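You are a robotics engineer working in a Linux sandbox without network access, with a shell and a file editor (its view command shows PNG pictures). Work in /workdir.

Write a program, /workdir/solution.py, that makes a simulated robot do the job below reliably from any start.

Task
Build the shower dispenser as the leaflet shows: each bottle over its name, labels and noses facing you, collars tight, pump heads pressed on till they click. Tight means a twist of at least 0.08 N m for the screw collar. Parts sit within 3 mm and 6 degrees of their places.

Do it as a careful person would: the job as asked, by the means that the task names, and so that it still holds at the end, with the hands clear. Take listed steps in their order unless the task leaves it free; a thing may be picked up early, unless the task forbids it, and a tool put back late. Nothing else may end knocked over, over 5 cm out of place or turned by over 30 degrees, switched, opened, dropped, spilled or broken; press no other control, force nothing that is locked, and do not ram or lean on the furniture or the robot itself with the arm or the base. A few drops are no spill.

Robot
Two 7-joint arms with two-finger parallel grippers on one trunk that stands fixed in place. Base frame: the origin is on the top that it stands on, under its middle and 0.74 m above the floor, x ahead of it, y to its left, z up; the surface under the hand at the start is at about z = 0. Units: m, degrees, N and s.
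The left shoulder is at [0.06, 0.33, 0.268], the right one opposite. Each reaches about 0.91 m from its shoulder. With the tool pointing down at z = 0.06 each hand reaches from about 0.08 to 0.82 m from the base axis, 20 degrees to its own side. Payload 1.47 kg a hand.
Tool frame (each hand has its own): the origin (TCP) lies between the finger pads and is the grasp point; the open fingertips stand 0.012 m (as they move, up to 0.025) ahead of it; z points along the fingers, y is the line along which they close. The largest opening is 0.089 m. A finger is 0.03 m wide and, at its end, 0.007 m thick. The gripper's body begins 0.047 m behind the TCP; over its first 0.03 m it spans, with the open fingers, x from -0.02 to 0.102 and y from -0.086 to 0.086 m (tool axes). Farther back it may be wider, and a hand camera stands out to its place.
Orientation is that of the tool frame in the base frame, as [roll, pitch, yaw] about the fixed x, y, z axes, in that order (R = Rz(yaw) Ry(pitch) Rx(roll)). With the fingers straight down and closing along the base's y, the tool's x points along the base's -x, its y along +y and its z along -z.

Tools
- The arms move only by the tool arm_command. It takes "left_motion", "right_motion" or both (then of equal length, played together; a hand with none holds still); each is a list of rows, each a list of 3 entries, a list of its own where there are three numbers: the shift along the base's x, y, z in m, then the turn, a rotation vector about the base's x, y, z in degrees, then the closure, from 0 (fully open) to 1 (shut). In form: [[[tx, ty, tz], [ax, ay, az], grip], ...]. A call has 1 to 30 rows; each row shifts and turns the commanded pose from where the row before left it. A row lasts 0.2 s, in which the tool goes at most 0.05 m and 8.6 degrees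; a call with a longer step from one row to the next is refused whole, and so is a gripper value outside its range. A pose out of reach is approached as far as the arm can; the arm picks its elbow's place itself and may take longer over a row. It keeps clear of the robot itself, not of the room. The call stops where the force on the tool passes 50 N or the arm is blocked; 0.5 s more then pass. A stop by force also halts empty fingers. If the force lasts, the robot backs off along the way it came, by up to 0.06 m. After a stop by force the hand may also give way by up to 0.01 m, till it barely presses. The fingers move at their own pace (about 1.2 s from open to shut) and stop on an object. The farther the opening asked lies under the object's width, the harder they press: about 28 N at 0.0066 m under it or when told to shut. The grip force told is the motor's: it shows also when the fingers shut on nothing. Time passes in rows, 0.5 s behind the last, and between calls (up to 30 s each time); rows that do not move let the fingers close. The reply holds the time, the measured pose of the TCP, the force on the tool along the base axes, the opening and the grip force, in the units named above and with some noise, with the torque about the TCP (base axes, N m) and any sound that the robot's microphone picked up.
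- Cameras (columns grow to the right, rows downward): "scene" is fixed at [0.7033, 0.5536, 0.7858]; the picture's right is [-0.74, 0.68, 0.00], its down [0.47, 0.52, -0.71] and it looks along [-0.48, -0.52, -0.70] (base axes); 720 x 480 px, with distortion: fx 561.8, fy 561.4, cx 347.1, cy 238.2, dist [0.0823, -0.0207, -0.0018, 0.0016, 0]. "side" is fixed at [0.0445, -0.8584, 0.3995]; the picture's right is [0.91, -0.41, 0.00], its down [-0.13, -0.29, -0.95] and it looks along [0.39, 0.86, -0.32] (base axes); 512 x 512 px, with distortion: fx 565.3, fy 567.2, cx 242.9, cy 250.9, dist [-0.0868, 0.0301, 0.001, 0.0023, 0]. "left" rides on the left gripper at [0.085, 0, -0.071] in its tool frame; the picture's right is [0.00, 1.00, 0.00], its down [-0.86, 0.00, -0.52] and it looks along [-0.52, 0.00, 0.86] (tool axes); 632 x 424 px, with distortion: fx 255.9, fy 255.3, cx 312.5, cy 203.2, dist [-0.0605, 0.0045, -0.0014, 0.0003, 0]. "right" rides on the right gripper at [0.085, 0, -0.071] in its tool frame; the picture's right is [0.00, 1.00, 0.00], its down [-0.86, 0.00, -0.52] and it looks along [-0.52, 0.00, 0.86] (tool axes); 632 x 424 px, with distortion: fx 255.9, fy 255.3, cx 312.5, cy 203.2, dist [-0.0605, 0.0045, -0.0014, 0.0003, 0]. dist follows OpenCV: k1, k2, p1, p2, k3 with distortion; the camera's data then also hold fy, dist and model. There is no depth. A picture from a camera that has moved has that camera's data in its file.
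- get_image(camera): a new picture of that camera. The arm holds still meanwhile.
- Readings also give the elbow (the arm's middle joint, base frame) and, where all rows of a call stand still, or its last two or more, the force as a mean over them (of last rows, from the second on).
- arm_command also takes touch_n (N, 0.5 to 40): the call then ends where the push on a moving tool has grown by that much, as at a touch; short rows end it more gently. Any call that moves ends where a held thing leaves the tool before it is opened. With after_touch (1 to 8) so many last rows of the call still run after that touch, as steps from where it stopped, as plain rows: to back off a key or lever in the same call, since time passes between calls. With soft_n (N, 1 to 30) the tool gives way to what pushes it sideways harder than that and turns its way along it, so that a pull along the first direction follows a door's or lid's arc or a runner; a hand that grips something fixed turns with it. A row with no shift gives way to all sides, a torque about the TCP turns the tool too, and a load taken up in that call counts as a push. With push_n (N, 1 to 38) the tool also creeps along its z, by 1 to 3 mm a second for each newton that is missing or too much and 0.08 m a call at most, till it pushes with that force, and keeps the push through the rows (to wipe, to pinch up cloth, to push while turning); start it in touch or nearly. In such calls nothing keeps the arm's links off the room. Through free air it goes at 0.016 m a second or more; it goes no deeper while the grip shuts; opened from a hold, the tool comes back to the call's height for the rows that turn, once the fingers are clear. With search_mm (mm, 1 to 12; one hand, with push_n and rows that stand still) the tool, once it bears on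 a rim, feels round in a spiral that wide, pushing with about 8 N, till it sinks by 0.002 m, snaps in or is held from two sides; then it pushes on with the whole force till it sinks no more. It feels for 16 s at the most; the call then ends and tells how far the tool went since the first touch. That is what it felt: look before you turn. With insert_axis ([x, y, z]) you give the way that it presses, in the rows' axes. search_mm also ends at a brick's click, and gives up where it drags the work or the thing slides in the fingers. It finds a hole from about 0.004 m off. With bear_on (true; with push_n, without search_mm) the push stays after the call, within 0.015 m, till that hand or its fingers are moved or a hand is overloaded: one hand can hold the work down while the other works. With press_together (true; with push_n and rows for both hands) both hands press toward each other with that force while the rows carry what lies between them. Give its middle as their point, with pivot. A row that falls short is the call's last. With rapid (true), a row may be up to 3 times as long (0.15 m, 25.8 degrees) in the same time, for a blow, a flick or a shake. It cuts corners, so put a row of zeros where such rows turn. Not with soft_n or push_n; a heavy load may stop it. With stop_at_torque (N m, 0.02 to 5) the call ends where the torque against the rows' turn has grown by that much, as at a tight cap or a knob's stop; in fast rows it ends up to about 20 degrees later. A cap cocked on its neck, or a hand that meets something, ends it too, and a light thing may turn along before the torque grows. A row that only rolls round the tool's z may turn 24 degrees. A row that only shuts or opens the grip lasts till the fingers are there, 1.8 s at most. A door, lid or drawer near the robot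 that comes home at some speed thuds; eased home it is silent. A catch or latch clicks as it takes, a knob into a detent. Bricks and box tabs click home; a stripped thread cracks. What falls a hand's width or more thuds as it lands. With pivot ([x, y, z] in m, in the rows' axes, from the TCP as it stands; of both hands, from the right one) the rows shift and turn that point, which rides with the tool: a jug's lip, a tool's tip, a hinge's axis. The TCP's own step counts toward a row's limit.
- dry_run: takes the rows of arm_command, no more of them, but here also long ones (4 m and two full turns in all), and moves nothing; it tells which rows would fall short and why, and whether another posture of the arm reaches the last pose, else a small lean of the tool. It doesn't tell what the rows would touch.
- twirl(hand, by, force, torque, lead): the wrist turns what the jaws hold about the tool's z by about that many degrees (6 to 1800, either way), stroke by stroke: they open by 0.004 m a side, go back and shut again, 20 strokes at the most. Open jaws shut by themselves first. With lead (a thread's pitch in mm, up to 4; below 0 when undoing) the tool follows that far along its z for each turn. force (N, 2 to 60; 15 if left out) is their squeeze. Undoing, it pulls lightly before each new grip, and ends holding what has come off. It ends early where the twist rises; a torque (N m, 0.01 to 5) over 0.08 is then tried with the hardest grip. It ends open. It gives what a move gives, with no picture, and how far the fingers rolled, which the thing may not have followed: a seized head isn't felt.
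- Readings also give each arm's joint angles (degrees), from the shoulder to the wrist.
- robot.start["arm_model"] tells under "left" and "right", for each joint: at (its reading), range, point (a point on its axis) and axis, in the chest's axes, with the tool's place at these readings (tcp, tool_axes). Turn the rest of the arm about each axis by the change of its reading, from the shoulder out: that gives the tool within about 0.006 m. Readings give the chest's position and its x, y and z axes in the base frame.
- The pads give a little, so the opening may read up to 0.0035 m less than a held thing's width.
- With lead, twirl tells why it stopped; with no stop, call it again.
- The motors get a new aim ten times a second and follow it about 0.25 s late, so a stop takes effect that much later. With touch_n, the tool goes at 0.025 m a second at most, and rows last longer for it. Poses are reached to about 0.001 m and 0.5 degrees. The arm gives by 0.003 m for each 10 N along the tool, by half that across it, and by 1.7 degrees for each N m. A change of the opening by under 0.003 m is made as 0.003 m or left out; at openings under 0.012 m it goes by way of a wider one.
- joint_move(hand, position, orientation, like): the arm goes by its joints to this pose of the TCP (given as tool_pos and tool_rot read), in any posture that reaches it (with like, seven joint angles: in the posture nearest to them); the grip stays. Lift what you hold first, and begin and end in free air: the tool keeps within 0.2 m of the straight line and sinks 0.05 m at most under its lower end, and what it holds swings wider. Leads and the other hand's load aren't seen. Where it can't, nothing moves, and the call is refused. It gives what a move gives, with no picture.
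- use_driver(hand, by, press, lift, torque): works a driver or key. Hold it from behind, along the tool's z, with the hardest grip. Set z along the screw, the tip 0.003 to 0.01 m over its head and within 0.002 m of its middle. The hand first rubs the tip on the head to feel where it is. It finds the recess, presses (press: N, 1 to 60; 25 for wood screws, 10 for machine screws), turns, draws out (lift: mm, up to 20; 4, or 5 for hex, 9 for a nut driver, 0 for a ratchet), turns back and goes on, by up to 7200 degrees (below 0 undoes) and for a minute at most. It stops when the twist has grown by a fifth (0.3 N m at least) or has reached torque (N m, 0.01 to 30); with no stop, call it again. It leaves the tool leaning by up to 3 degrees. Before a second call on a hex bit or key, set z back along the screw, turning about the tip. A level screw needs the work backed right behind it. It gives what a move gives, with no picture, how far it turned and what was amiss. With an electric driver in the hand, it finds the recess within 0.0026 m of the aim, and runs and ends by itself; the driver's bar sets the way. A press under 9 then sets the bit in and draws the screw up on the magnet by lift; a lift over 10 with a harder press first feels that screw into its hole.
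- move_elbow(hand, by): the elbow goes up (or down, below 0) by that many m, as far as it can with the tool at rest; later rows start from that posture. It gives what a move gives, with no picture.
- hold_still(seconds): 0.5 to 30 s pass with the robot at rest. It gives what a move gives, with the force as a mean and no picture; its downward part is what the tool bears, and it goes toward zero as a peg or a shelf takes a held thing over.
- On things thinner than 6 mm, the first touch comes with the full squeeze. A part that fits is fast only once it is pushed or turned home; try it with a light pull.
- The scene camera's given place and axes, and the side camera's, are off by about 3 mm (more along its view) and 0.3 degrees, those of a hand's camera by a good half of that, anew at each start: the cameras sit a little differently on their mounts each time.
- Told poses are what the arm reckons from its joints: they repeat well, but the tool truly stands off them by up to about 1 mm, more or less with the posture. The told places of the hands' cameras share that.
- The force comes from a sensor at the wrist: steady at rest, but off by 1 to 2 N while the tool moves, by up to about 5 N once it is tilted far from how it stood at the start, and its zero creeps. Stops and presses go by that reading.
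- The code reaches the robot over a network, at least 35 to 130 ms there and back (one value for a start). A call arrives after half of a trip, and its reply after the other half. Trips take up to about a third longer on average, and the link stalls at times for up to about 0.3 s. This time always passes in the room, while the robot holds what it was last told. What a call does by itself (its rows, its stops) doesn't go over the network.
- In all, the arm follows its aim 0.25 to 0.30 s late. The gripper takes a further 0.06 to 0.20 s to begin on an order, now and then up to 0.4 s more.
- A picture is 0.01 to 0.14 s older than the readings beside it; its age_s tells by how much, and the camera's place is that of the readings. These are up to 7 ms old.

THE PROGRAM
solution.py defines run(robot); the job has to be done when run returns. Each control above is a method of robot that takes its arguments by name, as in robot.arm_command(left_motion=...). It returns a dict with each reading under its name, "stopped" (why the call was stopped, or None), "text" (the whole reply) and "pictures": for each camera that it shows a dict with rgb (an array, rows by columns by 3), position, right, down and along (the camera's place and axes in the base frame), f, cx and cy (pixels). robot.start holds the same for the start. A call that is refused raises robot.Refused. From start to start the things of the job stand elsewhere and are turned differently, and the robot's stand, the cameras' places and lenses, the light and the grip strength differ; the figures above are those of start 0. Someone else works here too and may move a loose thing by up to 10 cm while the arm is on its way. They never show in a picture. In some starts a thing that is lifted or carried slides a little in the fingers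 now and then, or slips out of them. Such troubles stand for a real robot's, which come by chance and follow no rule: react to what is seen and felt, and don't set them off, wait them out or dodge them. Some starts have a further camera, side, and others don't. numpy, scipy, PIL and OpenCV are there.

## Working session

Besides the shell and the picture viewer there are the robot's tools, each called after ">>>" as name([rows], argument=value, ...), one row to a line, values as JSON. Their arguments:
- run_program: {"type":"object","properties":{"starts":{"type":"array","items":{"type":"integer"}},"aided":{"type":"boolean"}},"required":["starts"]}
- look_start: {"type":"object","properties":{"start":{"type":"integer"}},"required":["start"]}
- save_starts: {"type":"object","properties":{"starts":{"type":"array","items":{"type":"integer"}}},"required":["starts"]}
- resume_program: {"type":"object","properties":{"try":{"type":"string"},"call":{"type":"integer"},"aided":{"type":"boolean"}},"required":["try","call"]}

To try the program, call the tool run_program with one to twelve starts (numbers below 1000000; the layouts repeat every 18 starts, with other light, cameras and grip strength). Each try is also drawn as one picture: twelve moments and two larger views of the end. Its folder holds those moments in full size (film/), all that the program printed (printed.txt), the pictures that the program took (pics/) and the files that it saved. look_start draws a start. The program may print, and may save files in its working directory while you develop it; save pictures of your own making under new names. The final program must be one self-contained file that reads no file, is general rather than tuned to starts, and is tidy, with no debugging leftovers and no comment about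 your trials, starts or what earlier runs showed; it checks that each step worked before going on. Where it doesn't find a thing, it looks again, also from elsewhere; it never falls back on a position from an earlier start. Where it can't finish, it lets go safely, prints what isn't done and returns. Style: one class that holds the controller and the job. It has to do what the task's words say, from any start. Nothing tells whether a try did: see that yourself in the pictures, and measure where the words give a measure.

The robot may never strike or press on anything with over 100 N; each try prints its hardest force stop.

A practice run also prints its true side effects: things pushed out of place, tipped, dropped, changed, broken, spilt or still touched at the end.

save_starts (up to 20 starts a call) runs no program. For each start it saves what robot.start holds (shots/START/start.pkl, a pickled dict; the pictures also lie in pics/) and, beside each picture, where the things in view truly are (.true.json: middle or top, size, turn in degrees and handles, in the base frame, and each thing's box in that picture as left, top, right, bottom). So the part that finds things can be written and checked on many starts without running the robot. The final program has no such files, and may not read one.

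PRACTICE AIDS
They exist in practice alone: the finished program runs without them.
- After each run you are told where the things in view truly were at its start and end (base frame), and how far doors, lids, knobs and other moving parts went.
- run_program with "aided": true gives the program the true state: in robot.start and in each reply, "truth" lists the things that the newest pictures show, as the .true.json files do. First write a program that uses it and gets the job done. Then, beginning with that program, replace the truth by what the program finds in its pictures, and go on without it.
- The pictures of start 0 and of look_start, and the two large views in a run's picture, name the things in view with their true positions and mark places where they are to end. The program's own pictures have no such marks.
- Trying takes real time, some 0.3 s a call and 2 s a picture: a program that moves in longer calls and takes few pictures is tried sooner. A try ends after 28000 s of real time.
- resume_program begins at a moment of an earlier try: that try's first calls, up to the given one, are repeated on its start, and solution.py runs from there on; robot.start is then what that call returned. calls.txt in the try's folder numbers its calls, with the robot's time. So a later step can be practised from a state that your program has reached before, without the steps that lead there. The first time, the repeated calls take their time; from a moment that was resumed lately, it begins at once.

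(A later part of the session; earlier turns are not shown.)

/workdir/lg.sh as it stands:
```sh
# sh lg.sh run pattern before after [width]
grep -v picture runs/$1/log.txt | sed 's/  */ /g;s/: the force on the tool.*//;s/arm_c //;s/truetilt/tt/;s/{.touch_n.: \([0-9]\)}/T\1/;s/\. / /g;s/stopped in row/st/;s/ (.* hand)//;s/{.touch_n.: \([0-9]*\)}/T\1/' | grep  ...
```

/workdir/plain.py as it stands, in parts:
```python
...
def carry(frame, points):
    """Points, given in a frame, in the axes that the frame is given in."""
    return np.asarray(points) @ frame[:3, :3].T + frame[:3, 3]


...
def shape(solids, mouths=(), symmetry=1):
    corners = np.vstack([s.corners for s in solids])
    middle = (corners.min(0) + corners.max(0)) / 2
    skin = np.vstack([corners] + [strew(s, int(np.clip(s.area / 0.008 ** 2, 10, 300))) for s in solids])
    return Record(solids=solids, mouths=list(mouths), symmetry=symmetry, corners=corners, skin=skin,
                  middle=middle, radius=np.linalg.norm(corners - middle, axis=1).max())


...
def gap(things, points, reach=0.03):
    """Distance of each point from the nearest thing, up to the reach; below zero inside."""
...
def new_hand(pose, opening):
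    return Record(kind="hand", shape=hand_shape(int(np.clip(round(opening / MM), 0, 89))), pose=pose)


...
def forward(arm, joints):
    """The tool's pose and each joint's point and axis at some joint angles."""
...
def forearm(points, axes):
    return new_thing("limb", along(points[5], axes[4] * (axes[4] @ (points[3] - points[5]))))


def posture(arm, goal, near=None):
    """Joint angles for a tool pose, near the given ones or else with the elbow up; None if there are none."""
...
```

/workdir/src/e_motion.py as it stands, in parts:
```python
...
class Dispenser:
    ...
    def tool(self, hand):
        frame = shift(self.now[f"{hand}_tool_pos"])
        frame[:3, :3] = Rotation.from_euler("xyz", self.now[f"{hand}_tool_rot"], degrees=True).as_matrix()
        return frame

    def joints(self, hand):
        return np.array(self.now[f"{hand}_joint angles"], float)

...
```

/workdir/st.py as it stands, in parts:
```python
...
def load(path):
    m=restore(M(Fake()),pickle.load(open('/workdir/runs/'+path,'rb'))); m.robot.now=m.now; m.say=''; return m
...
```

```bash
cd /workdir; sed -n 248,310p src/g_job.py; cat src/d_arm.py
```

```text
            if way:
                return self.take(part, way)
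            part.failures += 1
        for part in loose:
            for raking in self.rakings(part):
                return self.rake(part, *raking)
        raise RuntimeError(f"there is no {'way to grip a' if loose else 'loose'} {' or '.join(kinds)}")

    def fetch(self, kinds):
        """Gets a part of some kinds into a hand that can fit it; returns that hand."""
        for _ in range(8):
            hand, load = next(iter(self.loads.items()), (None, None))
            if hand is None:
                self.pick_up(kinds)
            elif load.final and self.seating(hand, load.thing, load.offset) is not None:
                return hand
            else:
                (self.detour(hand, load.thing, load.offset, load.grip) or self.set_down)(hand)
        raise RuntimeError(f"no hand gets a good grip on a {' or '.join(kinds)}")

    # The job

    def seated(self, kind, slot):
        return next((thing for thing in self.things if thing.kind == kind and thing.slot == slot), None)

    def slot_for(self, kind):
        if kind in BOTTLES:
            return BOTTLES.index(kind)
        return 1 if kind == "bar" else next(slot for slot in range(3) if self.seated(kind, slot) is None)

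    def support(self, kind, slot):
        """The thing that a part is centred on."""
        return self.seated({"pump": BOTTLES[slot], "collar": "pump", "head": "pump"}.get(kind), slot) or self.holder

    def seat(self, kind, slot):
        """The pose in which a part comes to rest."""
        pose, support = self.holder.pose @ shift(POCKETS[slot] * MM, 0, SEATS[kind]), self.support(kind, slot)
        if support is not self.holder:
            pose[:2, 3] = carry(support.pose, (SEATS[kind] - support.pose[2, 3]) * Z)[:2]
        return pose

    def seating(self, hand, part, offset):
        """How a hand has to turn a part about its axis to fit it; None if it can't."""
        seat, others = self.seat(part.kind, self.slot_for(part.kind)), self.without(part)
        turns = [turn(Z, yaw) for yaw in range(0, 360, {0: 15, 2: 180}.get(part.shape.symmetry, 360))]
        width = GRIPS[part.kind][0].width + 0.01
        for spin in sorted(turns, key=lambda spin: (seat @ spin @ inverse(offset))[0, 0]):
            tool = seat @ spin @ inverse(offset)
            hover = moved(tool, ENTRIES[part.kind][0] * Z)
            if tool[2, 2] < -0.7 and all(self.stance(hand, pose, width, others) > least for pose, least in (
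                    (tool, 0.001), (hover, 0.004), (moved(hover @ shift(0, 0, -0.05), 0.05 * Z), 0.019))):
                return spin
        return None

    def place_holder(self):
        """Slides the holder round on the table till it has room and its names face the robot."""
        for hand in list(self.loads):
            self.set_down(hand)
        self.make_room(slide_path(self.holder, self.without(self.holder))[-1])
        for _ in range(7):
            path = slide_path(self.holder, self.without(self.holder))
            if alike(self.holder.pose, path[-1], 0.04, 2):
                return self.make_room(self.holder.pose)
def partner(hand):
    return HANDS[1 - HANDS.index(hand)]


def arm_model(start, hand):
    model = start["arm_model"][hand]
    chest, tool = shift(start["chest position"]), shift(model["tcp"])
    chest[:3, :3], tool[:3, :3] = np.transpose(start["chest axes"]), np.transpose(model["tool_axes"])
    return Record(at=np.array(model["at"]), limits=np.array(model["range"]), points=carry(chest, model["point"]),
                  axes=unit(model["axis"] @ chest[:3, :3].T), tool=chest @ tool)


def forward(arm, joints):
    """The tool's pose and each joint's point and axis at some joint angles."""
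    frame, points, axes = np.eye(4), [], []
    for point, axis, by in zip(arm.points, arm.axes, joints - arm.at):
        points.append(carry(frame, point))
        axes.append(frame[:3, :3] @ axis)
        step = turn(axis, by)
        step[:3, 3] = point - step[:3, :3] @ point
        frame = frame @ step
    return frame @ arm.tool, np.array(points), np.array(axes)


def forearm(points, axes):
    return new_thing("limb", along(points[5], axes[4] * (axes[4] @ (points[3] - points[5]))))


def posture(arm, goal, near=None):
    """Joint angles for a tool pose, near the given ones or else with the elbow up; None if there are none."""
    if near is None:
        joints = np.array([heading(goal[:3, 3] - arm.points[0]) * arm.axes[0, 2], -10, 0, 125, 0, 60, 0.0])
        frame, _, axes = forward(arm, joints)
        joints[6] = heading([frame[:3, 0] @ goal[:3, 0], np.cross(frame[:3, 0], goal[:3, 0]) @ axes[6]])
    else:
        joints = near.copy()
    ease = np.array([1, 1, 0.15, 1, 1, 1, 1])
    for _ in range(50):
        frame, points, axes = forward(arm, joints)
        offset, spin = change(frame, goal)
        error = np.r_[offset, 0.3 * np.radians(spin)]
        if np.linalg.norm(error) < 5e-4:
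            joints = wrap(joints) if near is None else joints
            spare = np.minimum(joints - arm.limits[:, 0], arm.limits[:, 1] - joints)
            return joints if (spare > (8, 5, 5, 4, 8, 5, 8)).all() and joints[3] > 25 else None
        slopes = np.vstack([np.cross(axes, frame[:3, 3] - points).T, 0.3 * axes.T]) * ease
        step = np.degrees(ease * (slopes.T @ np.linalg.solve(slopes @ slopes.T + 2e-4 * np.eye(6), error)))
        joints = joints + step * min(1, 30 / np.abs(step).max())
    return None


def ways_up(tool):
    """Directions in which a tool may rise: straight up, back along its fingers, or out from the robot."""
    return Z, Z - 1.4 * tool[:3, 2] * (1, 1, 0), Z + 0.7 * X


def grips(final, cost, width, contacts, bites, closings, tilts=(0,), asides=(0,)):
    """Ways to grip a part across its axis, from millimetres and degrees; the first of each kind are the best.

    The bite is how far the fingertips reach past the place of contact. A final grip is one that the part
    can be fitted with.
    """
    ways = []
    for place, bite, closing, tilt, aside in itertools.product(contacts, bites, closings, tilts, asides):
        contact = shift(np.array(place) * MM) @ down(closing - 90, tilt)
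        ways.append(Record(final=final, rest=None, width=width * MM, contact=contact,
                           frame=contact @ shift(aside * MM, 0, bite * MM - fingertip(width * MM)),
                           cost=cost + (place != contacts[0]) + (bites[0] - bite) / 6 + abs(aside) / 20))
    return ways


ROUND, SQUARE, LEANS = range(0, 360, 15), range(0, 360, 90), range(-30, 31, 10)
STEEP, FROM_BELOW = (-55, -42, 42, 55), (*range(70, 140, 15), 160, 180, -160, *range(-70, -140, -15))
BAR_PLACES = [(x, 0, 4) for x in (0, -66, 66)]
GRIPS = {
    **dict.fromkeys(BOTTLES, grips(True, 0, 46, [(0, 0, 100)], (23,), (90, 270), (0, 12, -12))
                    + grips(False, 0, 46, [(0, 0, 100)], (23,), (0, 180))
                    + grips(False, 1, 46, [(0, 0, z) for z in (70, 85, 55)], (9, 3, -6), SQUARE, (30, -30, *STEEP))
                    + grips(False, 4, 46, [(0, 0, 82)], (12, -2), SQUARE, (70, -70, 80, -80, 90, -90))),
    "bar": grips(True, 0, 40, BAR_PLACES, (9, 6.5, 4.5, 2.3, 1.3, 0.3), (90, 270), LEANS[1:-1])
    + grips(True, 1, 40, BAR_PLACES, (0,), (90, 270), (30, -30, 38, -38)),
    "pump": grips(True, 0, 14, [(0, 0, 9)], (4.5,), ROUND) + grips(False, 0, 15, [(0, 0, -16)], (4, 1), ROUND, FROM_BELOW, (0, 4, -4)),
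    "collar": grips(True, 0, 32, [(0, 0, 15)], (12, 9, 6, 3), ROUND, LEANS)
    + grips(False, 0, 32, [(0, 0, 18)], (5, 2), ROUND, STEEP)
    + grips(False, 0, 32, [(0, 0, 5)], (5, 2), ROUND, FROM_BELOW, (0, 9, -9)),
    "head": grips(True, 0, 24, [(0, 0, 17)], (13, 9, 6, 3.5), (0, 180), LEANS)
    + grips(True, 0.5, 24, [(0, 0, 17)], (8, 3.5), (20, -20, 160, 200), LEANS)
    + grips(False, 0, 24, [(0, 0, 17)], (4, 1), (0, 20, 40, -20, -40, 180, 160, 140, 200, 220), (*LEANS, *STEEP), (0, 8, -8))
    + grips(False, 0, 16, [(0, 0, 5)], (4.5, 2), ROUND, FROM_BELOW, (0, 6, -6, 10, -10)),
}
PINCH_LEANS = [*itertools.product((0, 15, -15, 28, -28, 40, -40), (0, 15, -15, 28, -28), (0,)), (52, 0, 0), (-52, 0, 0),
               (-63, 0, 0), *itertools.product((9, -9), (0, 9, -9), (9, -9))]
ACROSS = (90, -90, 75, -75, 105, -105, 60, -60, 120, -120)
LONG_PINCHES = {
    **dict.fromkeys(BOTTLES, grips(False, 12, 46, [(0, 0, z) for z in (55, 35, 75, 18, 90)], (9, -4, -12), SQUARE, ACROSS)
                    + grips(False, 18, 21.6, [(0, 0, 122)], (8, 3), ROUND, ACROSS[:6])),
    "bar": grips(False, 12, 40, [(x, 0, 4) for x in (95, -95, 117, -117)], (6.5, 2.3, 0), (90, 270), LEANS),
    "pump": [grip for width, z in ((15, -20), (7.5, 31), (5, -52), (5, -80), (5, -108))
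             for grip in grips(False, 12 + abs(z) / 30, width, [(0, 0, z)], (3, 1), ROUND, ACROSS[:6])],
}


def pinches(part):
    """Rough grips on a part, whichever way it lies: good enough to lay it down elsewhere."""
    rest = moved(part.pose, -np.r_[middle_of(part)[:2], carry(part.pose, part.shape.corners)[:, 2].min()])
    if part.kind in LONG_PINCHES:
        return [Record(**{**vars(grip), "rest": rest}) for grip in LONG_PINCHES[part.kind]]
    ways = []
    level = shift(part.shape.middle * Z) @ inverse(moved(rest, -rest[:3, 3])) @ turn(Z, heading(rest[:3, 2]))
    for closing, (pitch, roll, aside) in itertools.product(range(10, 360, 20), PINCH_LEANS):
        yaw, pitch, roll = (closing, pitch, roll) + bool(part.failures) * CHANCE.uniform(-1, 1, 3) * (10, 6, 4)
        axes = level @ down(yaw, pitch) @ turn(X, roll) @ shift(np.clip(aside - pitch / 4, -10, 10) * MM, 0, 0)
        local = carry(inverse(axes), part.shape.skin)
        _, span, depth = local[abs(local[:, 0]) < 0.017].T
        width, contact = np.ptp(span), axes @ shift(0, (span.min() + span.max()) / 2, 0)
        needed = max(depth[abs(span - end) < 0.001].min() for end in (span.min(), span.max()))
        ways += [Record(final=False, rest=rest, width=width, contact=contact, cost=5 + (width - bite) / 0.003 + abs(aside) / 9,
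                        frame=contact @ shift(0, 0, bite - fingertip(width)))
                 for bite in (0.005, 0.002, -0.002, -0.004) if width < 0.036 and bite > min(needed + 0.003, 0.001)]
    return ways


def lift_of(part):
    """How far a part has to be lifted straight up to come free."""
    return 0.135 if part.kind == "pump" else 0.012


def floor_room(things, points):
    """How far points lie from the footprints of some things."""
    cell, corner = 0.004, np.array([-0.1, -0.6])
    taken = np.zeros((225, 300), np.uint8)
    taken[0, 0] = 1
    for thing in things:
        for piece in thing.shape.solids:
            footprint = ((carry(thing.pose, piece.corners)[:, :2] - corner) / cell).round().astype(np.int32)
            cv2.fillConvexPoly(taken, cv2.convexHull(footprint[:, ::-1].copy()), 1)
    room = cell * (ndimage.distance_transform_edt(1 - taken) - ndimage.distance_transform_edt(taken))
    return ndimage.map_coordinates(room, np.moveaxis((points - corner) / cell, -1, 0), order=1, cval=-1)


def slide_path(holder, obstacles):
    """Poses by which the holder slides, with the most room, till it stands well with its names to the robot."""
    steps, yaws = np.arange(-12, 13) * 0.015, FACING + np.arange(0, 360, 10)
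    places = holder.pose[:2, 3] + np.stack(np.meshgrid(steps, steps, indexing="ij"), -1)
    spots = np.stack(np.meshgrid(np.linspace(-0.125, 0.125, 15), np.linspace(-0.045, 0.045, 5), 0), -1).reshape(-1, 3)
    covered = np.array([places[:, :, None] + carry(turn(Z, yaw), spots)[:, :2] for yaw in yaws])
    least = floor_room(obstacles, covered).min(-1)
    beyond = np.maximum(abs(places - (0.36, 0)) - (0.05, 0.08), 0).sum(-1)
    price = 1 + (np.maximum(0.025 - least, 0) / 0.006) ** 2 + 100 * np.maximum(beyond - 0.08, 0)
    price[:, (0, -1)] = price[:, :, (0, -1)] = np.inf
    ending = np.full(price.shape, np.inf)
    ending[0] = 300 * beyond + 150 * np.maximum(0.05 - least[0], 0)
    for kinds, wanted in ((("collar", "head"), 0.11), (BOTTLES + ("leaflet",), 0.07)):
        room = floor_room([thing for thing in obstacles if thing.kind in kinds], covered[0]).min(-1)
        ending[0] += (np.maximum(wanted - room, 0) / 0.012) ** 2
    moves = [sign * axis for axis in np.eye(3, dtype=int) for sign in (1, -1)]
    total = ending
    for _ in range(80):
        total = np.minimum.reduce([total] + [np.roll(total + price, -move, (0, 1, 2)) for move in moves])
    path = [np.array([round((heading(holder.pose[:3, 0]) - FACING) / 10) % 36, 12, 12])]
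    while total[tuple(path[-1])] < ending[tuple(path[-1])]:
        path.append(min(((path[-1] + move) % price.shape for move in moves),
                        key=lambda node: total[tuple(node)] + price[tuple(node)]))
    return [shift(*places[i, j], 0) @ turn(Z, yaws[k]) for k, i, j in path]
```

```bash
cd /workdir; cat src/f_see.py
```

```text
    # Seeing

    def picture(self, hand):
        shot = self.robot.get_image(camera=hand)["pictures"][hand]
        told = shift(shot["position"])
        told[:3, :3] = Rotation.from_matrix(np.transpose([shot["right"], shot["down"], shot["along"]])).as_matrix()
        camera = told @ self.trims[hand]
        view = Record(hand=hand, told=told, camera=camera, inward=inverse(camera), dist=np.array(shot["dist"], float),
                      focal=np.array([shot["f"], shot["fy"]]), centre=np.array([shot["cx"], shot["cy"]]),
                      image=cv2.GaussianBlur(shot["rgb"].astype(np.float32), (0, 0), 0.6),
                      arms=self.body(hand)[:1] + self.body(partner(hand)))
        tint = None if self.surveys else table_tint(view)
        self.tints[hand] += [] if tint is None else [tint]
        self.sort_colours(view)
        return view

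    def sort_colours(self, view):
        balance = TABLE_TINT / np.median(self.tints[view.hand] or [TABLE_TINT], axis=0)
        view.maps = colour_maps(view.image * balance.astype(np.float32))

    def look_from(self, hand, poses):
        """Pictures from those of some tool poses that the arm can get to."""
        views = []
        self.park(partner(hand))
        if hand not in self.loads and self.opening(hand) < 0.08:
            self.rise(hand)
            self.jaws(hand, 0.089)
        for pose in poses:
            if self.reach(hand, pose):
                views.append(self.picture(hand))
        return views

    def outlook(self, hand, part, azimuth, slant, nearest):
        """The nearest free tool pose with a clear view of a part from some direction, and its posture."""
        place, obstacles = carry(part.pose, part.shape.solids[0].middle), self.obstacles(hand)
        axes = down(azimuth, slant - CAMERA_SLANT)
        sight = (axes @ turn(Y, -CAMERA_SLANT))[:3, 2]
        if blocked(place - 0.3 * sight, place[None], [t for t in self.without(part) if t.slot is None or part is not self.holder])[0]:
            return None
        for distance in np.arange(nearest, 0.36, 0.03):
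            pose = shift(place - distance * sight) @ axes @ shift(-CAMERA_PLACE)
            joints = posture(self.arms[hand], pose)
            if joints is not None and self.room(hand, joints, pose, obstacles) > 0.024:
                return Record(pose=pose, azimuth=azimuth, distance=distance, roll=joints[6])
        return None

    def circle(self, part, hands=None):
        """Close pictures of a part from three sides."""
        nearest = 0.16 + 0.6 * part.shape.radius
        for hand in hands or self.hands_for(middle_of(part)):
            self.park(partner(hand))
            options = [self.outlook(hand, part, azimuth, 36, nearest) for azimuth in range(0, 360, 30)]
            triples = list(itertools.combinations(sorted(filter(None, options), key=lambda o: o.roll), 3))
            if triples:
                best = max(triples, key=lambda three: min(b.roll - a.roll for a, b in itertools.pairwise(three)) ** 0.3
                           / (0.1 + sum(o.distance for o in three)) / (1 + (three[2].roll - three[0].roll) / 700))
                backward = abs(best[2].roll - self.joints(hand)[6]) < abs(best[0].roll - self.joints(hand)[6])
                views = self.look_from(hand, [o.pose for o in best[::-1 if backward else 1]])
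                if len(views) > 1:
                    return views
        part.failures += 1
        raise RuntimeError(f"no camera gets a close view of the {part.kind}")

    def survey(self):
        """Looks over the whole table and finds the things of the job."""
        views = []
        for hand in HANDS:
            self.rise(hand)
        for hand, side in zip(HANDS, (1, -1)):
            height = 0.36 + (0.1 if hand in self.loads else 0)
            views += self.look_from(hand, [shift(x, side * y, height) @ down(side * yaw)
                                           for x, y, yaw in SURVEYS[self.surveys % 2]])
        self.park("right")
        for view in views:
            self.sort_colours(view)
        self.sides, self.cloths = self.sides or [table_side(views, side) for side in (-1, 1)], cloths(views)
        self.find_things(views)
        self.surveys += 1
        for kind in COUNTS:
            if self.missing(kind) and (self.surveys == 1 or kind in ("holder", "leaflet", "pump board")):
                raise RuntimeError(f"a {kind} wasn't found")
        if not self.calibrated:
            self.calibrate(views)

    def missing(self, kind):
        return COUNTS[kind] - sum(thing.kind == kind for thing in self.things)

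    def confirm(self, thing, views):
        """Tells whether the views show a known thing at its place for sure; the empty holder's pockets are too alike."""
        again = try_pose(thing.kind, thing.pose, views_of(middle_of(thing), views, 8), self.without(thing))
        if thing is self.holder:
            return again.quality > 0.18 and any(part.slot is not None for part in self.things)
        there = again.quality > max(LEAST_QUALITY[thing.kind], 0.6 * thing.seen)
        if there and thing.slot is None:
            thing.pose = again.pose
        return there

    def find_things(self, views):
        """Keeps the known things that the views still show, and searches for the others."""
        loose = [t for t in self.without(*(load.thing for load in self.loads.values())) if t.kind in COUNTS and not t.done]
        doubtful = [thing for thing in loose if not self.confirm(thing, views)]
        self.things = self.without(*doubtful)
        for kind in COUNTS:
            wanted = self.missing(kind)
            if wanted:
                obstacles = [thing for thing in doubtful if thing.kind == kind and kind in FLAT[1:]]
                for thing in (self.candidates(kind, views, wanted) + obstacles)[:wanted]:
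                    self.adopt(thing)
            if kind == "bottle board" and not self.calibrated:
                flat = [thing for thing in self.things if thing.kind in FLAT[:3]]
                if flat:
                    fit(flat, views, self.things, [LEVEL] * len(flat), (4, 3, 2, 2), trims=self.trims)

    def candidates(self, kind, views, wanted):
        """Things of a kind that the views show, the likeliest first."""
        known = [thing for thing in self.things if kind != "holder" or thing.slot is None]
        found, guesses = [], stored_poses(kind, known)
        if self.surveys and self.holder and kind in self.steps_left()[0]:
            guesses += [moved(self.seat(kind, self.slot_for(kind)), rise * Z) for rise in (0, 0.012, 0.026)]
        for pose in guesses:
            thing = try_pose(kind, pose, views_of(pose[:3, 3], views, 8), known + found)
            found += [thing] * bool(thing.quality > LEAST_QUALITY[kind])
        if len(found) < wanted:
            decoys = [middle_of(decoy) for decoy in self.decoys if decoy.kind == kind]
            for thing in search(kind, views, known + found, self.cloths, wanted - len(found) + len(decoys) + 1):
                doubts = [np.linalg.norm(middle_of(thing) - place) < 0.025 for place in decoys]
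                thing.quality *= 0.75 ** sum(doubts + [gap(self.cloths, middle_of(thing)[None])[0] < 0])
                found += [thing] * bool(thing.quality > LEAST_QUALITY[kind])
        return sorted(found, key=lambda thing: -thing.quality)

    def adopt(self, thing):
        thing.seen = thing.quality
        if thing.kind == "holder":
            if self.holder:
                thing.pose = thing.pose @ turn(Z, 180 * (thing.pose[:3, 0] @ self.holder.pose[:3, 0] < 0))
                self.move(self.holder, thing.pose)
            self.holder = thing
        self.things.append(thing)

    def move(self, thing, pose):
        """Notes a thing's new pose; what sits in the holder goes along with it."""
        for part in self.things if thing is self.holder else ():
            if part.slot is not None:
                part.pose = pose @ inverse(thing.pose) @ part.pose
        thing.pose = pose

    def calibrate(self, views):
        """Finds how the cameras sit on the hands, and which side of the holder bears the names."""
        for hand in HANDS:
            views = views + self.circle(self.holder, [hand])
        things = [thing for thing in self.things if thing.kind in FLAT[:3] + ("green", "brown", "bar")]
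        fit(things, views, self.things, [LEVEL if thing.kind in FLAT else FREE for thing in things], (4, 3, 2, 2, 2),
            trims=self.trims)
        if not face_forward(self.holder, views, self.without(self.holder)):
            raise RuntimeError("the names on the holder can't be made out")
        self.calibrated = True

    def study(self, part):
        """Measures a loose part from close by, following it if it has been moved."""
        known = self.without(part)
        for _ in range(3):
            views, before = self.circle(part), middle_of(part)
            for view in views:
                hide(view, known)
            place = carry(part.pose, part.shape.solids[0].middle)
            found = polish(best_near(part.kind, place, views, known, [part.pose]), views, known)
            if found.quality < LEAST_QUALITY[part.kind] + 0.05:
                found = max([found] + search(part.kind, views, known, self.cloths), key=lambda thing: thing.quality)
            if found.quality < LEAST_QUALITY[part.kind]:
                break
            part.pose, part.quality = found.pose, found.quality
            if np.linalg.norm(middle_of(part) - before) < 0.04:
                self.settle(part, views)
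                if part.kind in BOTTLES and part.pose[2, 2] > 0.9:
                    part.sure = self.read_label(part, views)
                return
        self.things = known
        self.decoys.append(part)
        raise RuntimeError(f"a {part.kind} isn't where it seemed to be")

    def settle(self, part, views):
        """Sets a part plumb where the pictures allow that as well."""
        flip = turn(X, 180 * (part.pose[2, 2] < 0))
        pivot = shift(part.shape.middle * Z) @ flip
        plumb = new_thing(part.kind, upright(part.pose @ pivot) @ inverse(pivot))
        if angle(plumb.pose[:3, 2], part.pose[:3, 2]) < 0.12 / part.shape.radius:
            quality = fit([plumb], views, self.without(part), [spread(5, 5, 5, 0.05, 0.05, 10)], (3, 2, 2))[0]
            if quality > 0.92 * part.quality:
                part.pose = plumb.pose

    def read_label(self, bottle, views):
        """Finds the labelled face of a standing bottle; tells whether that is sure."""
        hand, views, yaw = views[0].hand, list(views), heading(bottle.pose[:3, 0])
        options = [self.outlook(hand, bottle, yaw + side, 52, 0.19) or self.outlook(hand, bottle, yaw + side + 25, 48, 0.19)
                   or self.outlook(hand, bottle, yaw + side - 25, 48, 0.19) for side in SQUARE]
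        for option in sorted(filter(None, options), key=lambda o: o.roll * -np.sign(self.joints(hand)[6])):
            if face_forward(bottle, views, self.without(bottle), 2.5):
                break
            views += self.look_from(hand, [option.pose])
        return face_forward(bottle, views, self.without(bottle))

    def measure(self, thing, views, prior, reaches=(6, 4, 3, 2, 2), least=0.17, guesses=()):
        """Measures a thing anew; tells whether the views show it about where it was, or near one of some guesses."""
        trials = [new_thing(thing.kind, pose) for pose in (thing.pose, *guesses)]
        qualities = [fit([trial], views, self.without(thing), [prior], reaches)[0] for trial in trials]
        if max(qualities) >= least:
            self.move(thing, trials[np.argmax(qualities)].pose)
        return max(qualities) >= least

    def check(self, thing, views, prior, reaches=(6, 4, 3, 2, 2), least=0.17, guesses=()):
        if not self.measure(thing, views, prior, reaches, least, guesses):
            raise RuntimeError(f"the {thing.kind} isn't where it was")

    def check_load(self, hand, views):
        """Measures how a part sits in the fingers; it may have slid or turned in them."""
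        load, tool, trials = self.loads[hand], self.tool(hand), []
        part, spin = load.thing, 6 if load.thing.kind == "head" else 0.5
        fall = tool @ shift((load.offset @ load.grip.contact)[:3, 3]) @ turn(Y, heading(-tool[2, (2, 0)]) / 2)
        held, slid, loose = (spread(across, 0.35, along, 0.6, tip, spin)
                             for across, along, tip in ((0.6, 0.6, 1.5), (0.8, 4, 6), (3, 4, 12)))
        guesses = [(held, 0, 0, 1.15), (loose, 0.003, 0, 0.85)] + [(slid, by * MM, 0, 1) for by in (-5, 0, 5, 11)]
        if part.kind == "head":
            guesses += [(slid, 0, sign * yaw, 0.95) for yaw in (12, 25, 40) for sign in (1, -1)]
        for prior, slide, yaw, trust in guesses:
            thing = new_thing(part.kind, moved(part.pose, slide * fall[:3, 2]) @ turn(Z, yaw))
            reaches = (5, 4, 3, 2, 2) if prior is held else (10, 7, 5, 3, 2, 2)
            trials.append((trust * fit([thing], views, self.without(part), [prior], reaches, fall)[0], thing.pose))
        quality, part.pose = max(trials, key=lambda trial: trial[0])
        load.offset = inverse(tool) @ part.pose
        return quality
```

```bash
cd /workdir; grep -n "no free way" runs/023_start133/log.txt | head -3; sh lg.sh 023_start133 "no free way" 22 2 170 1
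```

```text
710: 514  1325   !! take the left arm finds no free way
773: 566  1425   !! set_down the left arm finds no free way
796: 587  1425  !! survey the left arm finds no free way
 495 1291  r p [ 251.4 -279 143.5] F [-0.7 -0.6 0.9] o 88.8 
 496 1291 < study cpu2 collar [ 284.6 -298.7 18.3] y116.9 t0.0 q0.52 ERR [-0.4 0.3 -0.7] dy0.0 tt 0 
 496 1291 < way_to_grip cpu6 way(left fin=True open=0.056 cost=6.7 dir=[-4.8 -1.3 -8.7])
 496 1291 > take collar [ 284.6 -298.7 18.3] y116.9 t0.0 q0.52 way(left fin=True open=0.056 cost=6.7 dir=[-4.8 -1.3 -8.7])
 497 1302  joint r p [ 189.6 -560.4 360.4] F [-0.5 -0.4 0.5] o 88.8 
 498 1303  l p [190.5 559.9 360.3] F [0 0.1 0.4] o 56.0 
 499 1306  joint l p [523.6 312.6 320.1] F [0.3 0.2 0.6] o 56.0 
 500 1306 REFUSED joint_move it found no way there; nothing moved
 501 1308  joint l p [349.8 150.6 400.3] F [-0.5 0.4 0.1] o 56.0 
 502 1308 REFUSED joint_move it found no way there; nothing moved
 503 1311  joint l p [351.5 407 382.6] F [0 0.5 0.5] o 56.0 
 504 1313  joint l p [190.5 559.7 359.9] F [-0.1 0.5 0.5] o 56.0 
 505 1315  joint l p [524.3 310.2 320.3] F [-0.2 0.2 0.2] o 56.0 
 506 1315 REFUSED joint_move it found no way there; nothing moved
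 507 1316  l p [524 311.3 329.5] F [0.1 0.4 0.4] o 56.0 
 508 1316 REFUSED joint_move it found no way there; nothing moved
 509 1318  joint l p [350.4 149.3 400.7] F [-0.3 0.2 0.1] o 56.0 
 510 1318 REFUSED joint_move it found no way there; nothing moved
 511 1321  joint l p [352.9 404.8 383 ] F [0 0.2 0.1] o 56.0 
 512 1322  joint l p [190 559.5 359.8] F [0.1 0.5 0.3] o 56.0 
 513 1325  joint l p [522.8 312.2 320.1] F [0 0 0.2] o 56.0 
 514 1325 REFUSED joint_move it found no way there; nothing moved
 514 1325 !! take the left arm finds no free way
 514 1325 > survey
 515 1326  l p [522.6 312.4 330.1] F [0.1 0.3 0.2] o 56.0 
```

```bash
cd /workdir; grep SWEEP runs/023_start134/log.txt | cut -c1-120; grep "!!" runs/023_start129/log.txt | cut -c1-150;  grep "!!" runs/023_start132/log.txt | cut -c1-150; grep "!!" runs/023_start137/log.txt | cut -c1-150
```

```text
  95   255   SWEEP 24 [-24.5   0.3  24.4  -0.5   0.3   0.3  -0.3] off 1
 126   313   SWEEP 27 [-27.   -0.7  24.1  -0.4   4.9   0.5  -4.5] off 1
 158   376   SWEEP 33 [-29.4   1.8  33.4  -0.2  -6.4   0.3   4.6] off 1
 188   433   SWEEP 25 [-24.8  -0.7  23.8   0.3   3.   -0.3  -2.7] off 1
 192   437   SWEEP 1 [-0.9 -0.2  0.9  0.4  0.  -0.4  0.2] off 1
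 221   496   SWEEP 18 [-17.5  -0.1  16.3  -0.2   2.    0.2  -1.7] off 1
 253   563   SWEEP 8 [-7.9  0.   6.6 -0.   2.2 -0.  -1.8] off 1
 285   632   SWEEP 23 [-23.   -1.4  18.2  -0.5   7.8   0.9  -7.9] off 1
 323   710   SWEEP 21 [ 20.6  -0.7 -17.9  -0.5  -5.9   2.1   4.8] off 1
 368   860   SWEEP 18 [-17.9  -0.9  15.6   0.    6.8  -0.5  -5.9] off 1
 414  1020   SWEEP 17 [ 16.8  -0.4 -15.5  -0.   -2.3  -0.2   2.5] off 1
 463  1178   SWEEP 24 [-23.7  -0.4  21.8  -0.2   3.3   0.1  -2.4] off 1
 511  1251   SWEEP 9 [ 8.9 -0.4 -7.4  0.2 -2.3  0.   2.3] off 1
 563  1327   SWEEP 16 [-15.8  -0.6  13.4  -0.4   6.7   0.5  -6. ] off 1
 614  1434   !! insert the head slipped out of the right hand
 666  1540   !! take the left arm finds no free way
 827  1863  !! do_step no hand gets a good grip on a head
 858  1911   !! insert the head slipped out of the left hand
 883  1950   !! study no camera gets a close view of the head
 917  2025   !! study a head isn't where it seemed to be
 941  2067  !! do_step there is no loose head
 965  2121  !! do_step there is no loose head
 214   533   !! set_down the left arm finds no free way
  84   198  !! study no camera gets a close view of the head
 184   455   !! insert the holder isn't where it was
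 316   762   !! study no camera gets a close view of the cream
 815  1894    !! aim_nose the right arm finds no free way
 849  1952    !! aim_nose the left arm finds no free way
 895  2033    !! aim_nose a nose doesn't face the robot
 944  2116    !! aim_nose a nose doesn't face the robot
```

```bash
cd /workdir; sed -n '735,800p' runs/023_start133/log.txt | grep -v picture | sed 's/F \[[^]]*\]//; s/  */ /g' | cut -c1-150; grep -c REFUSED runs/02[0-3]_*/log.txt | grep -v ":0"
```

```text
 539 1364 . joint r p [ 189.4 -560.1 359.7] o 88.8 
 539 1364 > find_things
 539 1364 < find_things cpu2 left [-0.2 -1.4 3.3] [-0.7 -0.1 -1.9] right [-0.1 -0.2 -2.2] [-2.8 -0.4 0.2]
 539 1364 > do_step
 539 1364 > study collar [ 284.4 -299.2 18.8] y117.1 t0.8 q0.52
 540 1368 . joint r p [ 291.8 -405.2 265.2] o 88.8 
 541 1369 . joint r p [ 253.2 -244.7 166.8] o 88.8 
 543 1372 . joint r p [ 365.6 -299.5 191.6] o 88.8 
 545 1376 . joint r p [ 261.4 -338.3 183.3] o 88.8 
 546 1377 . arm_c r p [ 261.4 -338.7 142.9] o 88.8 
 547 1377 < study cpu2 collar [ 284.9 -299. 18.5] y-49.3 t0.0 q0.51 ERR [-0.1 0. -0.5] dy0.0 truetilt 0 
 547 1377 < way_to_grip cpu12 way(left fin=False open=0.056 cost=11.6 dir=[ 7.9 -2.1 -5.7])
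 547 1377 > take collar [ 284.9 -299. 18.5] y-49.3 t0.0 q0.51 way(left fin=False open=0.056 cost=11.6 dir=[ 7.9 -2.1 -5.7])
 548 1394 . joint r p [ 189.4 -559.8 360.1] o 88.8 
 549 1396 . arm_c l p [190.4 559.6 359.8] o 56.0 
 550 1399 . joint l p [544.7 212.1 310.2] o 56.0 
 551 1402 . joint l p [ 251.7 -230.6 239. ] o 56.0 
 552 1404 . arm_c l p [ 252.4 -230.9 77.9] o 56.0 
 553 1404 < measure d [ 1.1 -0.9 0.1] [0. 0. 0.] q0.50 collar [ 286. -299.9 18.7] y-49.3 t0.0 q0.51 ERR [ 1. -0.9 -0.3] dy0.0 truetilt 0
 554 1405 . arm_c l p [ 256.7 -238.6 72.1] o 56.0 
 555 1412 . arm_c l {'touch_n': 5} p [ 277.8 -280.4 38.8] o 56.0 
 556 1413 . arm_c l {'touch_n': 5} p [ 277.8 -281.7 37.6] o 56.0 
 557 1414 . arm_c l {'touch_n': 5} p [ 278.7 -283.6 38.5] o 56.0 
 558 1415 . arm_c l p [ 278.3 -284.1 38.5] o 32.0 
 559 1416 . arm_c l p [ 278.7 -283.1 49.7] o 32.0 
 559 1416 > set_down left
 560 1420 . arm_c l p [ 217.7 -159.4 170.5] o 32.0 
 561 1420 REFUSED joint_move it found no way there; nothing moved
 562 1423 . arm_c l p [ 218.8 -159.6 329.2] o 32.0 
 563 1425 . arm_c l p [ 245.7 -160. 370.2] o 32.0 
 564 1425 REFUSED joint_move it found no way there; nothing moved
 565 1425 REFUSED joint_move it found no way there; nothing moved
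 566 1425 REFUSED joint_move it found no way there; nothing moved
 566 1425 !! set_down the left arm finds no free way
 566 1425 > survey
 567 1425 REFUSED joint_move it found no way there; nothing moved
 568 1425 REFUSED joint_move it found no way there; nothing moved
 569 1425 REFUSED joint_move it found no way there; nothing moved
 570 1425 REFUSED joint_move it found no way there; nothing moved
 571 1425 REFUSED joint_move it found no way there; nothing moved
 572 1425 REFUSED joint_move it found no way there; nothing moved
 573 1425 REFUSED joint_move it found no way there; nothing moved
 574 1425 REFUSED joint_move it found no way there; nothing moved
 575 1425 REFUSED joint_move it found no way there; nothing moved
 576 1425 REFUSED joint_move it found no way there; nothing moved
 577 1425 REFUSED joint_move it found no way there; nothing moved
 578 1425 REFUSED joint_move it found no way there; nothing moved
 579 1425 REFUSED joint_move it found no way there; nothing moved
 580 1425 REFUSED joint_move it found no way there; nothing moved
 581 1425 REFUSED joint_move it found no way there; nothing moved
 582 1425 REFUSED joint_move it found no way there; nothing moved
 583 1425 REFUSED joint_move it found no way there; nothing moved
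 584 1425 REFUSED joint_move it found no way there; nothing moved
 585 1425 REFUSED joint_move it found no way there; nothing moved
 586 1425 REFUSED joint_move it found no way there; nothing moved
 587 1425 REFUSED joint_move it found no way there; nothing moved
 587 1425 !! survey the left arm finds no free way
 587 1425 > survey
 588 1425 REFUSED joint_move it found no way there; nothing moved
 589 1425 REFUSED joint_move it found no way there; nothing moved
 590 1425 REFUSED joint_move it found no way there; nothing moved
runs/020_start104/log.txt:2
runs/020_start109/log.txt:1
runs/020_start78/log.txt:1
runs/022_start105/log.txt:1
runs/022_start113/log.txt:2
runs/022_start121/log.txt:1
runs/022_start127/log.txt:1
runs/022_start130/log.txt:2
runs/022_start137/log.txt:1
runs/023_start129/log.txt:6
runs/023_start132/log.txt:7
runs/023_start133/log.txt:149
```

```bash
cd /workdir; grep -h SWEEP runs/023_*/log.txt | sed 's/.*SWEEP //' | sort -n | tail -14; grep -h SWEEP runs/023_*/log.txt | sed 's/.*off //' | sort -n | tail -8 | tr '\n' ' '; grep -n '"mast"\|"column"\|"limb"\|"berth"' src/b_shapes.py; cat st.py; for r in 020_start104 020_start109 020_start78 022_start105 022_start113 022_start121 022_start127 022_start130 022_start137 023_start129 023_start132; do echo $r; grep -B1 -A1 REFUSED runs/$r/log.txt | sed 's/F \[[^]]*\]//; s/  */ /g; s/it found no way there; nothing moved/noway/' | cut -c1-110 | head -7; done
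```

```text
73 [-72.9 -31.7  55.7  -0.9  45.1   4.  -45. ] off 1
74 [-74.  -35.7  56.9  -4.4  50.3  26.4 -45.6] off 1
80 [-80.5 -24.9  57.2  -2.8  33.8  12.2 -30.8] off 0
86 [-85.9 -27.9  67.5  -2.2  34.   10.7 -28.2] off 0
96 [ 96.1 -59.6 -50.7   0.6 -70.   -2.7  71.9] off 1
99 [ 98.7 -63.9 -83.6   5.8 -30.1 -38.4  32. ] off 1
99 [ 99.2 -33.7 -33.1  -5.8 -40.   29.   61.8] off 1
106 [-106.4  -64.6   80.3   -2.8   52.4   13.9  -44.7] off 1
114 [-114.4  -73.2  104.3    6.5   19.6  -25.8  -27. ] off 174
116 [-116.5  -52.4  106.3    1.8   21.2  -28.7   -8. ] off 1
117 [-116.9  -51.4  107.     2.2   20.1  -28.    -7.2] off 1
145 [ 46.9  12.2 104.   -1.4 -57.6 -11.5 145.3] off 624
147 [-58.6 -10.4 107.   10.5 -62.2 -22.  146.5] off 271
230 [-72.  -16.  101.3  38.2 -70.5 -33.9 229.6] off 200
2 2 2 70 174 200 271 624 54:    "column": shape([prism("white", 0, 15, 66), prism("white", 15, 200, 55), prism("white", 200, 350, 66)]),
55:    "berth": shape([prism("white", 0, 350, 115)]),
56:    "limb": shape([prism("white", -60, 340, 60)]),
57:    "mast": shape([prism("white", 0, 45, 48), prism("black", 45, 130, 56), prism("black", 130, 800, 28)]),
from mock import *
import warnings; warnings.simplefilter('ignore')
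def restore(m,st):
    m.things=things_of(st); m.holder=m.things[st['holder']] if st['holder'] is not None else None; m.trims=st['trims']; m.tints=st['tints']; m.closure=st['closure']; m.surveys=st['surveys']; m.calibrated=st['calibrated']
    m.loads={h:Record(**{**l,'thing':m.things[l['thing']]}) for h,l in st['loads'].items()}; m.now=st['now']; m.cloths=st.get('cloths',[]); m.sides=st.get('sides') or [-.55,.55]; return m
def load(path):
    m=restore(M(Fake()),pickle.load(open('/workdir/runs/'+path,'rb'))); m.robot.now=m.now; m.say=''; return m
def why(m,p,n=4):
    o=m.without(p); print('part',p.kind,middle_of(p)*1e3,'z',p.pose[:3,2]*10,'x',p.pose[:3,0]*10)
    for h in m.hands_for(middle_of(p)):
        rows=[]
        for g in GRIPS[p.kind]:
            tool=p.pose@g.frame
            if angle(tool[:3,2],-Z)>=62: continue
            j=posture(m.arms[h],tool)
            if j is None: continue
            H=new_hand(tool,g.width+.006); sk=carry(tool,H.shape.skin)
            c=min([(sk[:,2].min(),'table')]+[(min(gap([t],sk).min(),gap([H],carry(t.pose,t.shape.skin)).min()),t.kind) for t in o])
            w=m.approach(h,p,g,o); nxt=''
            if w: nxt=str(bool(m.detour(h,p,inverse(g.frame),None)))
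            rows.append((float(round(c[0]*1e3,1)),c[1],f'f{int(g.final)} t{angle(tool[:3,2],-Z):.0f} rel{angle(g.frame[:3,2],-Z):.0f} b{m.stance(h,tool@shift(0,0,-.07),g.width+.02,m.things)*1e3:.0f} {nxt}'))
        print(' ',h,len(rows),sorted(rows,reverse=True)[:n])
def why2(m,part):
    import collections
    others=m.without(part); print('part',part.kind,middle_of(part)*1e3,'z',part.pose[:3,2]*10,'x',part.pose[:3,0]*10)
    for hand in HANDS:
        C=collections.Counter()
        for grip in GRIPS[part.kind]+pinches(part):
            tool=part.pose@grip.frame; tag='P' if grip.rest is not None else 'F' if grip.final else 'N'
            if angle(tool[:3,2],-Z)>=62: continue
            shut=new_hand(tool,grip.width+.002); skin=carry(tool,shut.shape.skin)
            if skin[:,2].min()<.002: r='table'
            elif min(gap([part],skin).min(),gap([shut],carry(part.pose,part.shape.skin)).min())<0: r='self'
            elif posture(m.arms[hand],tool) is None: r='ik'
            elif m.stance(hand,tool,grip.width,others)==-1: r='forearm'
            elif m.stance(hand,tool,grip.width,others)<.002: r='closed'
            elif m.stance(hand,tool@shift(0,0,-.07),grip.width+.02,m.things)<.004: r='back'
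            elif m.stance(hand,moved(tool@shift(0,0,-.07),.14*Z),grip.width+.02,m.things)<.018: r='above'
            elif not m.approach(hand,part,grip,others): r='open'
            elif C[tag+'nodetour']>5: r='nodetour'
            elif not m.detour(hand,part,inverse(grip.frame),grip): r='nodetour'
            else: r='OK'
            C[tag+r]+=1
        print(' ',hand,dict(sorted(C.items())))
def lastfail(run):
    import glob
    return load(sorted(glob.glob(f'/workdir/runs/{run}/state_fail*.pkl'),key=lambda s:int(s.split('fail')[1][:-4]))[-1][len('/workdir/runs/'):])
020_start104
 203 488 . arm_c l p [182. 460. 88.] o 46.0 
 204 488 REFUSED joint_move noway
 205 493 . joint l p [349.8 150. 400.2] o 46.0 
--
 229 539 . arm_c l p [185.5 473.2 84.3] o 46.4 
 230 539 REFUSED joint_move noway
 231 543 . joint l p [350.2 150.4 400.5] o 46.4 
020_start109
 517 1182 . arm_c r p [ 272.6 -256.9 171.6] o 31.3 
 518 1182 REFUSED joint_move noway
 519 1186 . joint r p [ 349.8 -150.1 400.5] o 31.3 
020_start78
 175 427 . arm_c l p [528. 221. 126.4] o 46.0 
 176 427 REFUSED joint_move noway
 177 429 . joint l p [349.9 150.3 400. ] o 46.0 
022_start105
 553 1401 . arm_c r p [ 209. -245.6 94.4] o 31.9 
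 554 1401 REFUSED joint_move noway
 555 1406 . joint r p [ 349.9 -150.1 400.5] o 31.9 
022_start113
 600 1423 . arm_c r p [ 202.5 -312.1 91. ] o 21.8 stops so far: 1, the hardest at 50 N
 601 1423 REFUSED joint_move noway
 602 1423 REFUSED joint_move noway
 603 1426 . joint r p [ 272.7 -409. 206. ] o 21.8 stops so far: 1, the hardest at 50 N
022_start121
 590 1384 . arm_c r p [ 279.7 -329.4 89.3] o 16.8 
 591 1384 REFUSED joint_move noway
 592 1388 . joint r p [ 349.9 -149.9 399.7] o 16.8 
022_start127
 413 985 . arm_c r p [ 245.6 -207.6 133.4] o 31.2 
 414 985 REFUSED joint_move noway
 415 989 . joint r p [ 349.9 -150.4 439.9] o 31.2 
022_start130
 812 1888 . arm_c r p [ 202.4 -250.6 134. ] o 16.4 
 813 1888 REFUSED joint_move noway
 814 1891 . joint r p [ 349.8 -149.9 400.4] o 16.4 
--
 930 2086 . arm_c r p [ 208. -236.4 165. ] o 22.1 
 931 2086 REFUSED joint_move noway
 932 2089 . joint r p [ 350.1 -150. 399.9] o 22.1 
022_start137
 510 1181 . arm_c r p [ 266.7 -255. 172.7] o 31.8 
 511 1181 REFUSED joint_move noway
 512 1185 . joint r p [ 349.5 -150.1 399.5] o 31.8 
023_start129
 652 1520 . joint l p [529.9 330.6 331.9] o 54.0 
 653 1520 REFUSED joint_move noway
 654 1522 . joint l p [350.5 149.8 400. ] o 54.0 
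 655 1522 REFUSED joint_move noway
 656 1525 . joint l p [352.5 406.1 382.7] o 54.0 
--
 658 1529 . joint l p [530.9 330.1 331.1] o 54.0 
023_start132
 187 463 SWEEP 31 [-31.2 0.3 25. -1.2 5.7 0.8 -12.2] off 70
 188 463 REFUSED joint_move noway
 189 468 . arm_c l p [349.5 149.6 400.8] o 45.9 
--
 191 477 SWEEP 48 [ 42.5 8.5 -47.9 1.2 14.5 -20.3 -4.6] off 1
 192 477 REFUSED joint_move noway
 193 480 . arm_c l p [309. -97. 281.6] o 45.9 
```

```bash
cd /workdir; cat > /tmp/a.py <<'E'
from st import *
np.set_printoptions(linewidth=200, precision=0, suppress=True)
import glob
for run,f,h in (('023_start133','state_fail566.pkl','left'),('023_start132','state_fail214.pkl','left'),('023_start137','state_fail815.pkl','right'),('023_start137','state_fail849.pkl','left')):
    m=load(run+'/'+f); j=m.joints(h); F,P,A=forward(m.arms[h],j)
    print(run,j,'tool',F[:3,3]*1e3,F[:3,2]*10,'elbow',P[3]*1e3,'wrist',P[5]*1e3, 'nat',posture(m.arms[h],m.tool(h)))
    for t in m.things[:3]:
        print('  ',t.kind,'hand %.0f fore %.0f'%(1e3*min(gap([t],carry(F,new_hand(F,.03).shape.skin),.2)),1e3*gap([t],carry(forearm(P,A).pose,forearm(P,A).shape.skin),.2).min()))
E
PYTHONPATH=. python /tmp/a.py; grep -n "set_down left" runs/023_start132/log.txt | head -1; awk '$1>=183 && $1<=216' runs/023_start132/log.txt | grep -v picture | sed 's/F \[[^]]*\]//; s/  */ /g; s/it found no way there; nothing moved/noway/' | cut -c1-190
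```

```text
259: 185   452  > set_down left
 183 449 . arm_c l {'touch_n': 5} p [527.4 221. 33.6] o 70.0 
 184 451 . arm_c l p [528. 220.2 33.8] o 45.9 
 185 452 . arm_c l p [527.7 220.4 46.1] o 45.9 
 185 452 > set_down left
 186 458 . arm_c l p [527. 220.7 245.8] o 45.9 
 187 463 . arm_c l p [354.2 -50.2 298. ] o 45.9 left hand out of reach, approached as far as the arm can: row 23 (row 23: the arm would meet the other arm; short by 0.014 m and 4.0 degrees)
 187 463 SWEEP 31 [-31.2 0.3 25. -1.2 5.7 0.8 -12.2] off 70
 188 463 REFUSED joint_move noway
 189 468 . arm_c l p [349.5 149.6 400.8] o 45.9 
 189 468 SWEEP 9 [ 8.9 -0.1 -6.6 -0.2 -2.3 0.2 3. ] off 1
 190 470 . joint l p [349.6 150.4 400.2] o 45.9 
 191 477 . arm_c l p [309. -96.9 201.5] o 45.9 
 191 477 SWEEP 48 [ 42.5 8.5 -47.9 1.2 14.5 -20.3 -4.6] off 1
 192 477 REFUSED joint_move noway
 193 480 . arm_c l p [309. -97. 281.6] o 45.9 
 194 486 . arm_c l p [382.1 468.9 290. ] o 45.9 
 195 491 . arm_c l p [190.2 560.5 399.4] o 45.9 
 195 491 SWEEP 99 [ 99.2 -33.7 -33.1 -5.8 -40. 29. 61.8] off 1
 196 493 . joint l p [158.8 508.9 444.9] o 45.9 
 197 494 . joint l p [190. 560.4 399.6] o 45.9 
 198 496 . arm_c l p [190.3 559.2 360.7] o 45.9 
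 199 503 . arm_c l p [443. 318.6 305.1] o 45.9 
 200 508 . arm_c l p [308. -97.5 281.5] o 45.9 
 200 508 SWEEP 116 [-116.5 -52.4 106.3 1.8 21.2 -28.7 -8. ] off 1
 201 508 REFUSED joint_move noway
 202 509 . arm_c l p [308.2 -97.1 296.9] o 45.9 left hand out of reach, approached as far as the arm can: row 2 (row 2: the arm would meet the other arm; short by 0.009 m and 0.0 degrees)
 203 510 . arm_c l p [308.3 -97. 296.7] o 45.9 left hand out of reach, approached as far as the arm can: row 1 (row 1: the arm would meet the other arm; short by 0.02 m and 0.0 degrees)
 204 511 . arm_c l p [308.3 -97. 296.7] o 45.9 left hand out of reach, approached as far as the arm can: row 1 (row 1: the arm would meet the other arm; short by 0.03 m and 5.0 degrees)
 204 511 SWEEP 114 [-114.4 -73.2 104.3 6.5 19.6 -25.8 -27. ] off 174
 205 511 REFUSED joint_move noway
 206 513 . arm_c l p [308.3 -97. 296.7] o 45.9 left hand out of reach, approached as far as the arm can: row 1 (row 1: the arm would meet the other arm; short by 0.016 m and 0.0 degrees)
 207 514 . arm_c l p [308.3 -97. 296.7] o 45.9 left hand out of reach, approached as far as the arm can: row 1 (row 1: the arm would meet the other arm; short by 0.027 m and 5.0 degrees)
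 207 514 SWEEP 147 [-58.6 -10.4 107. 10.5 -62.2 -22. 146.5] off 271
 208 514 REFUSED joint_move noway
 209 515 . arm_c l p [308.3 -97. 296.7] o 45.9 left hand out of reach, approached as far as the arm can: row 1 (row 1: the arm would meet the other arm; short by 0.029 m and 4.0 degrees)
 210 517 . arm_c l p [253.4 -56. 286.3] o 45.9 left hand out of reach, approached as far as the arm can: row 6 (row 6: the arm would meet the robot's body; short by 0.012 m and 3.0 degrees)
 210 517 SWEEP 145 [ 46.9 12.2 104. -1.4 -57.6 -11.5 145.3] off 624
 211 521 . joint l p [190.1 559.9 360. ] o 45.9 
 212 528 . arm_c l p [443. 319.7 304.6] o 45.9 
 213 533 . arm_c l p [309.1 -96. 281.3] o 45.9 
 213 533 SWEEP 117 [-116.9 -51.4 107. 2.2 20.1 -28. -7.2] off 1
 214 533 REFUSED joint_move noway
 214 533 !! set_down the left arm finds no free way
 214 533 > survey
 215 535 . arm_c l p [308.4 -96.4 296.9] o 45.9 left hand out of reach, approached as far as the arm can: row 2 (row 2: the arm would meet the other arm; short by 0.009 m and 0.0 degrees)
 216 537 . arm_c l p [308.5 -96.3 296.7] o 45.9 left hand out of reach, approached as far as the arm can: row 1 (row 1: the arm would meet the other arm; short by 0.02 m and 0.0 degrees)Traceback (most recent call last):
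  File "/tmp/a.py", line 1, in <module>
    from st import *
  File "/workdir/st.py", line 1, in <module>
    from mock import *
  File "/workdir/mock.py", line 2, in <module>
    from core import *
  File "/workdir/core.py", line 1, in <module>
    exec(open('/workdir/plain.py').read())
    ~~~~^^^^^^^^^^^^^^^^^^^^^^^^^^^^^^^^^^
  File "<string>", line 10, in <module>
ModuleNotFoundError: No module named 'cv2'
```

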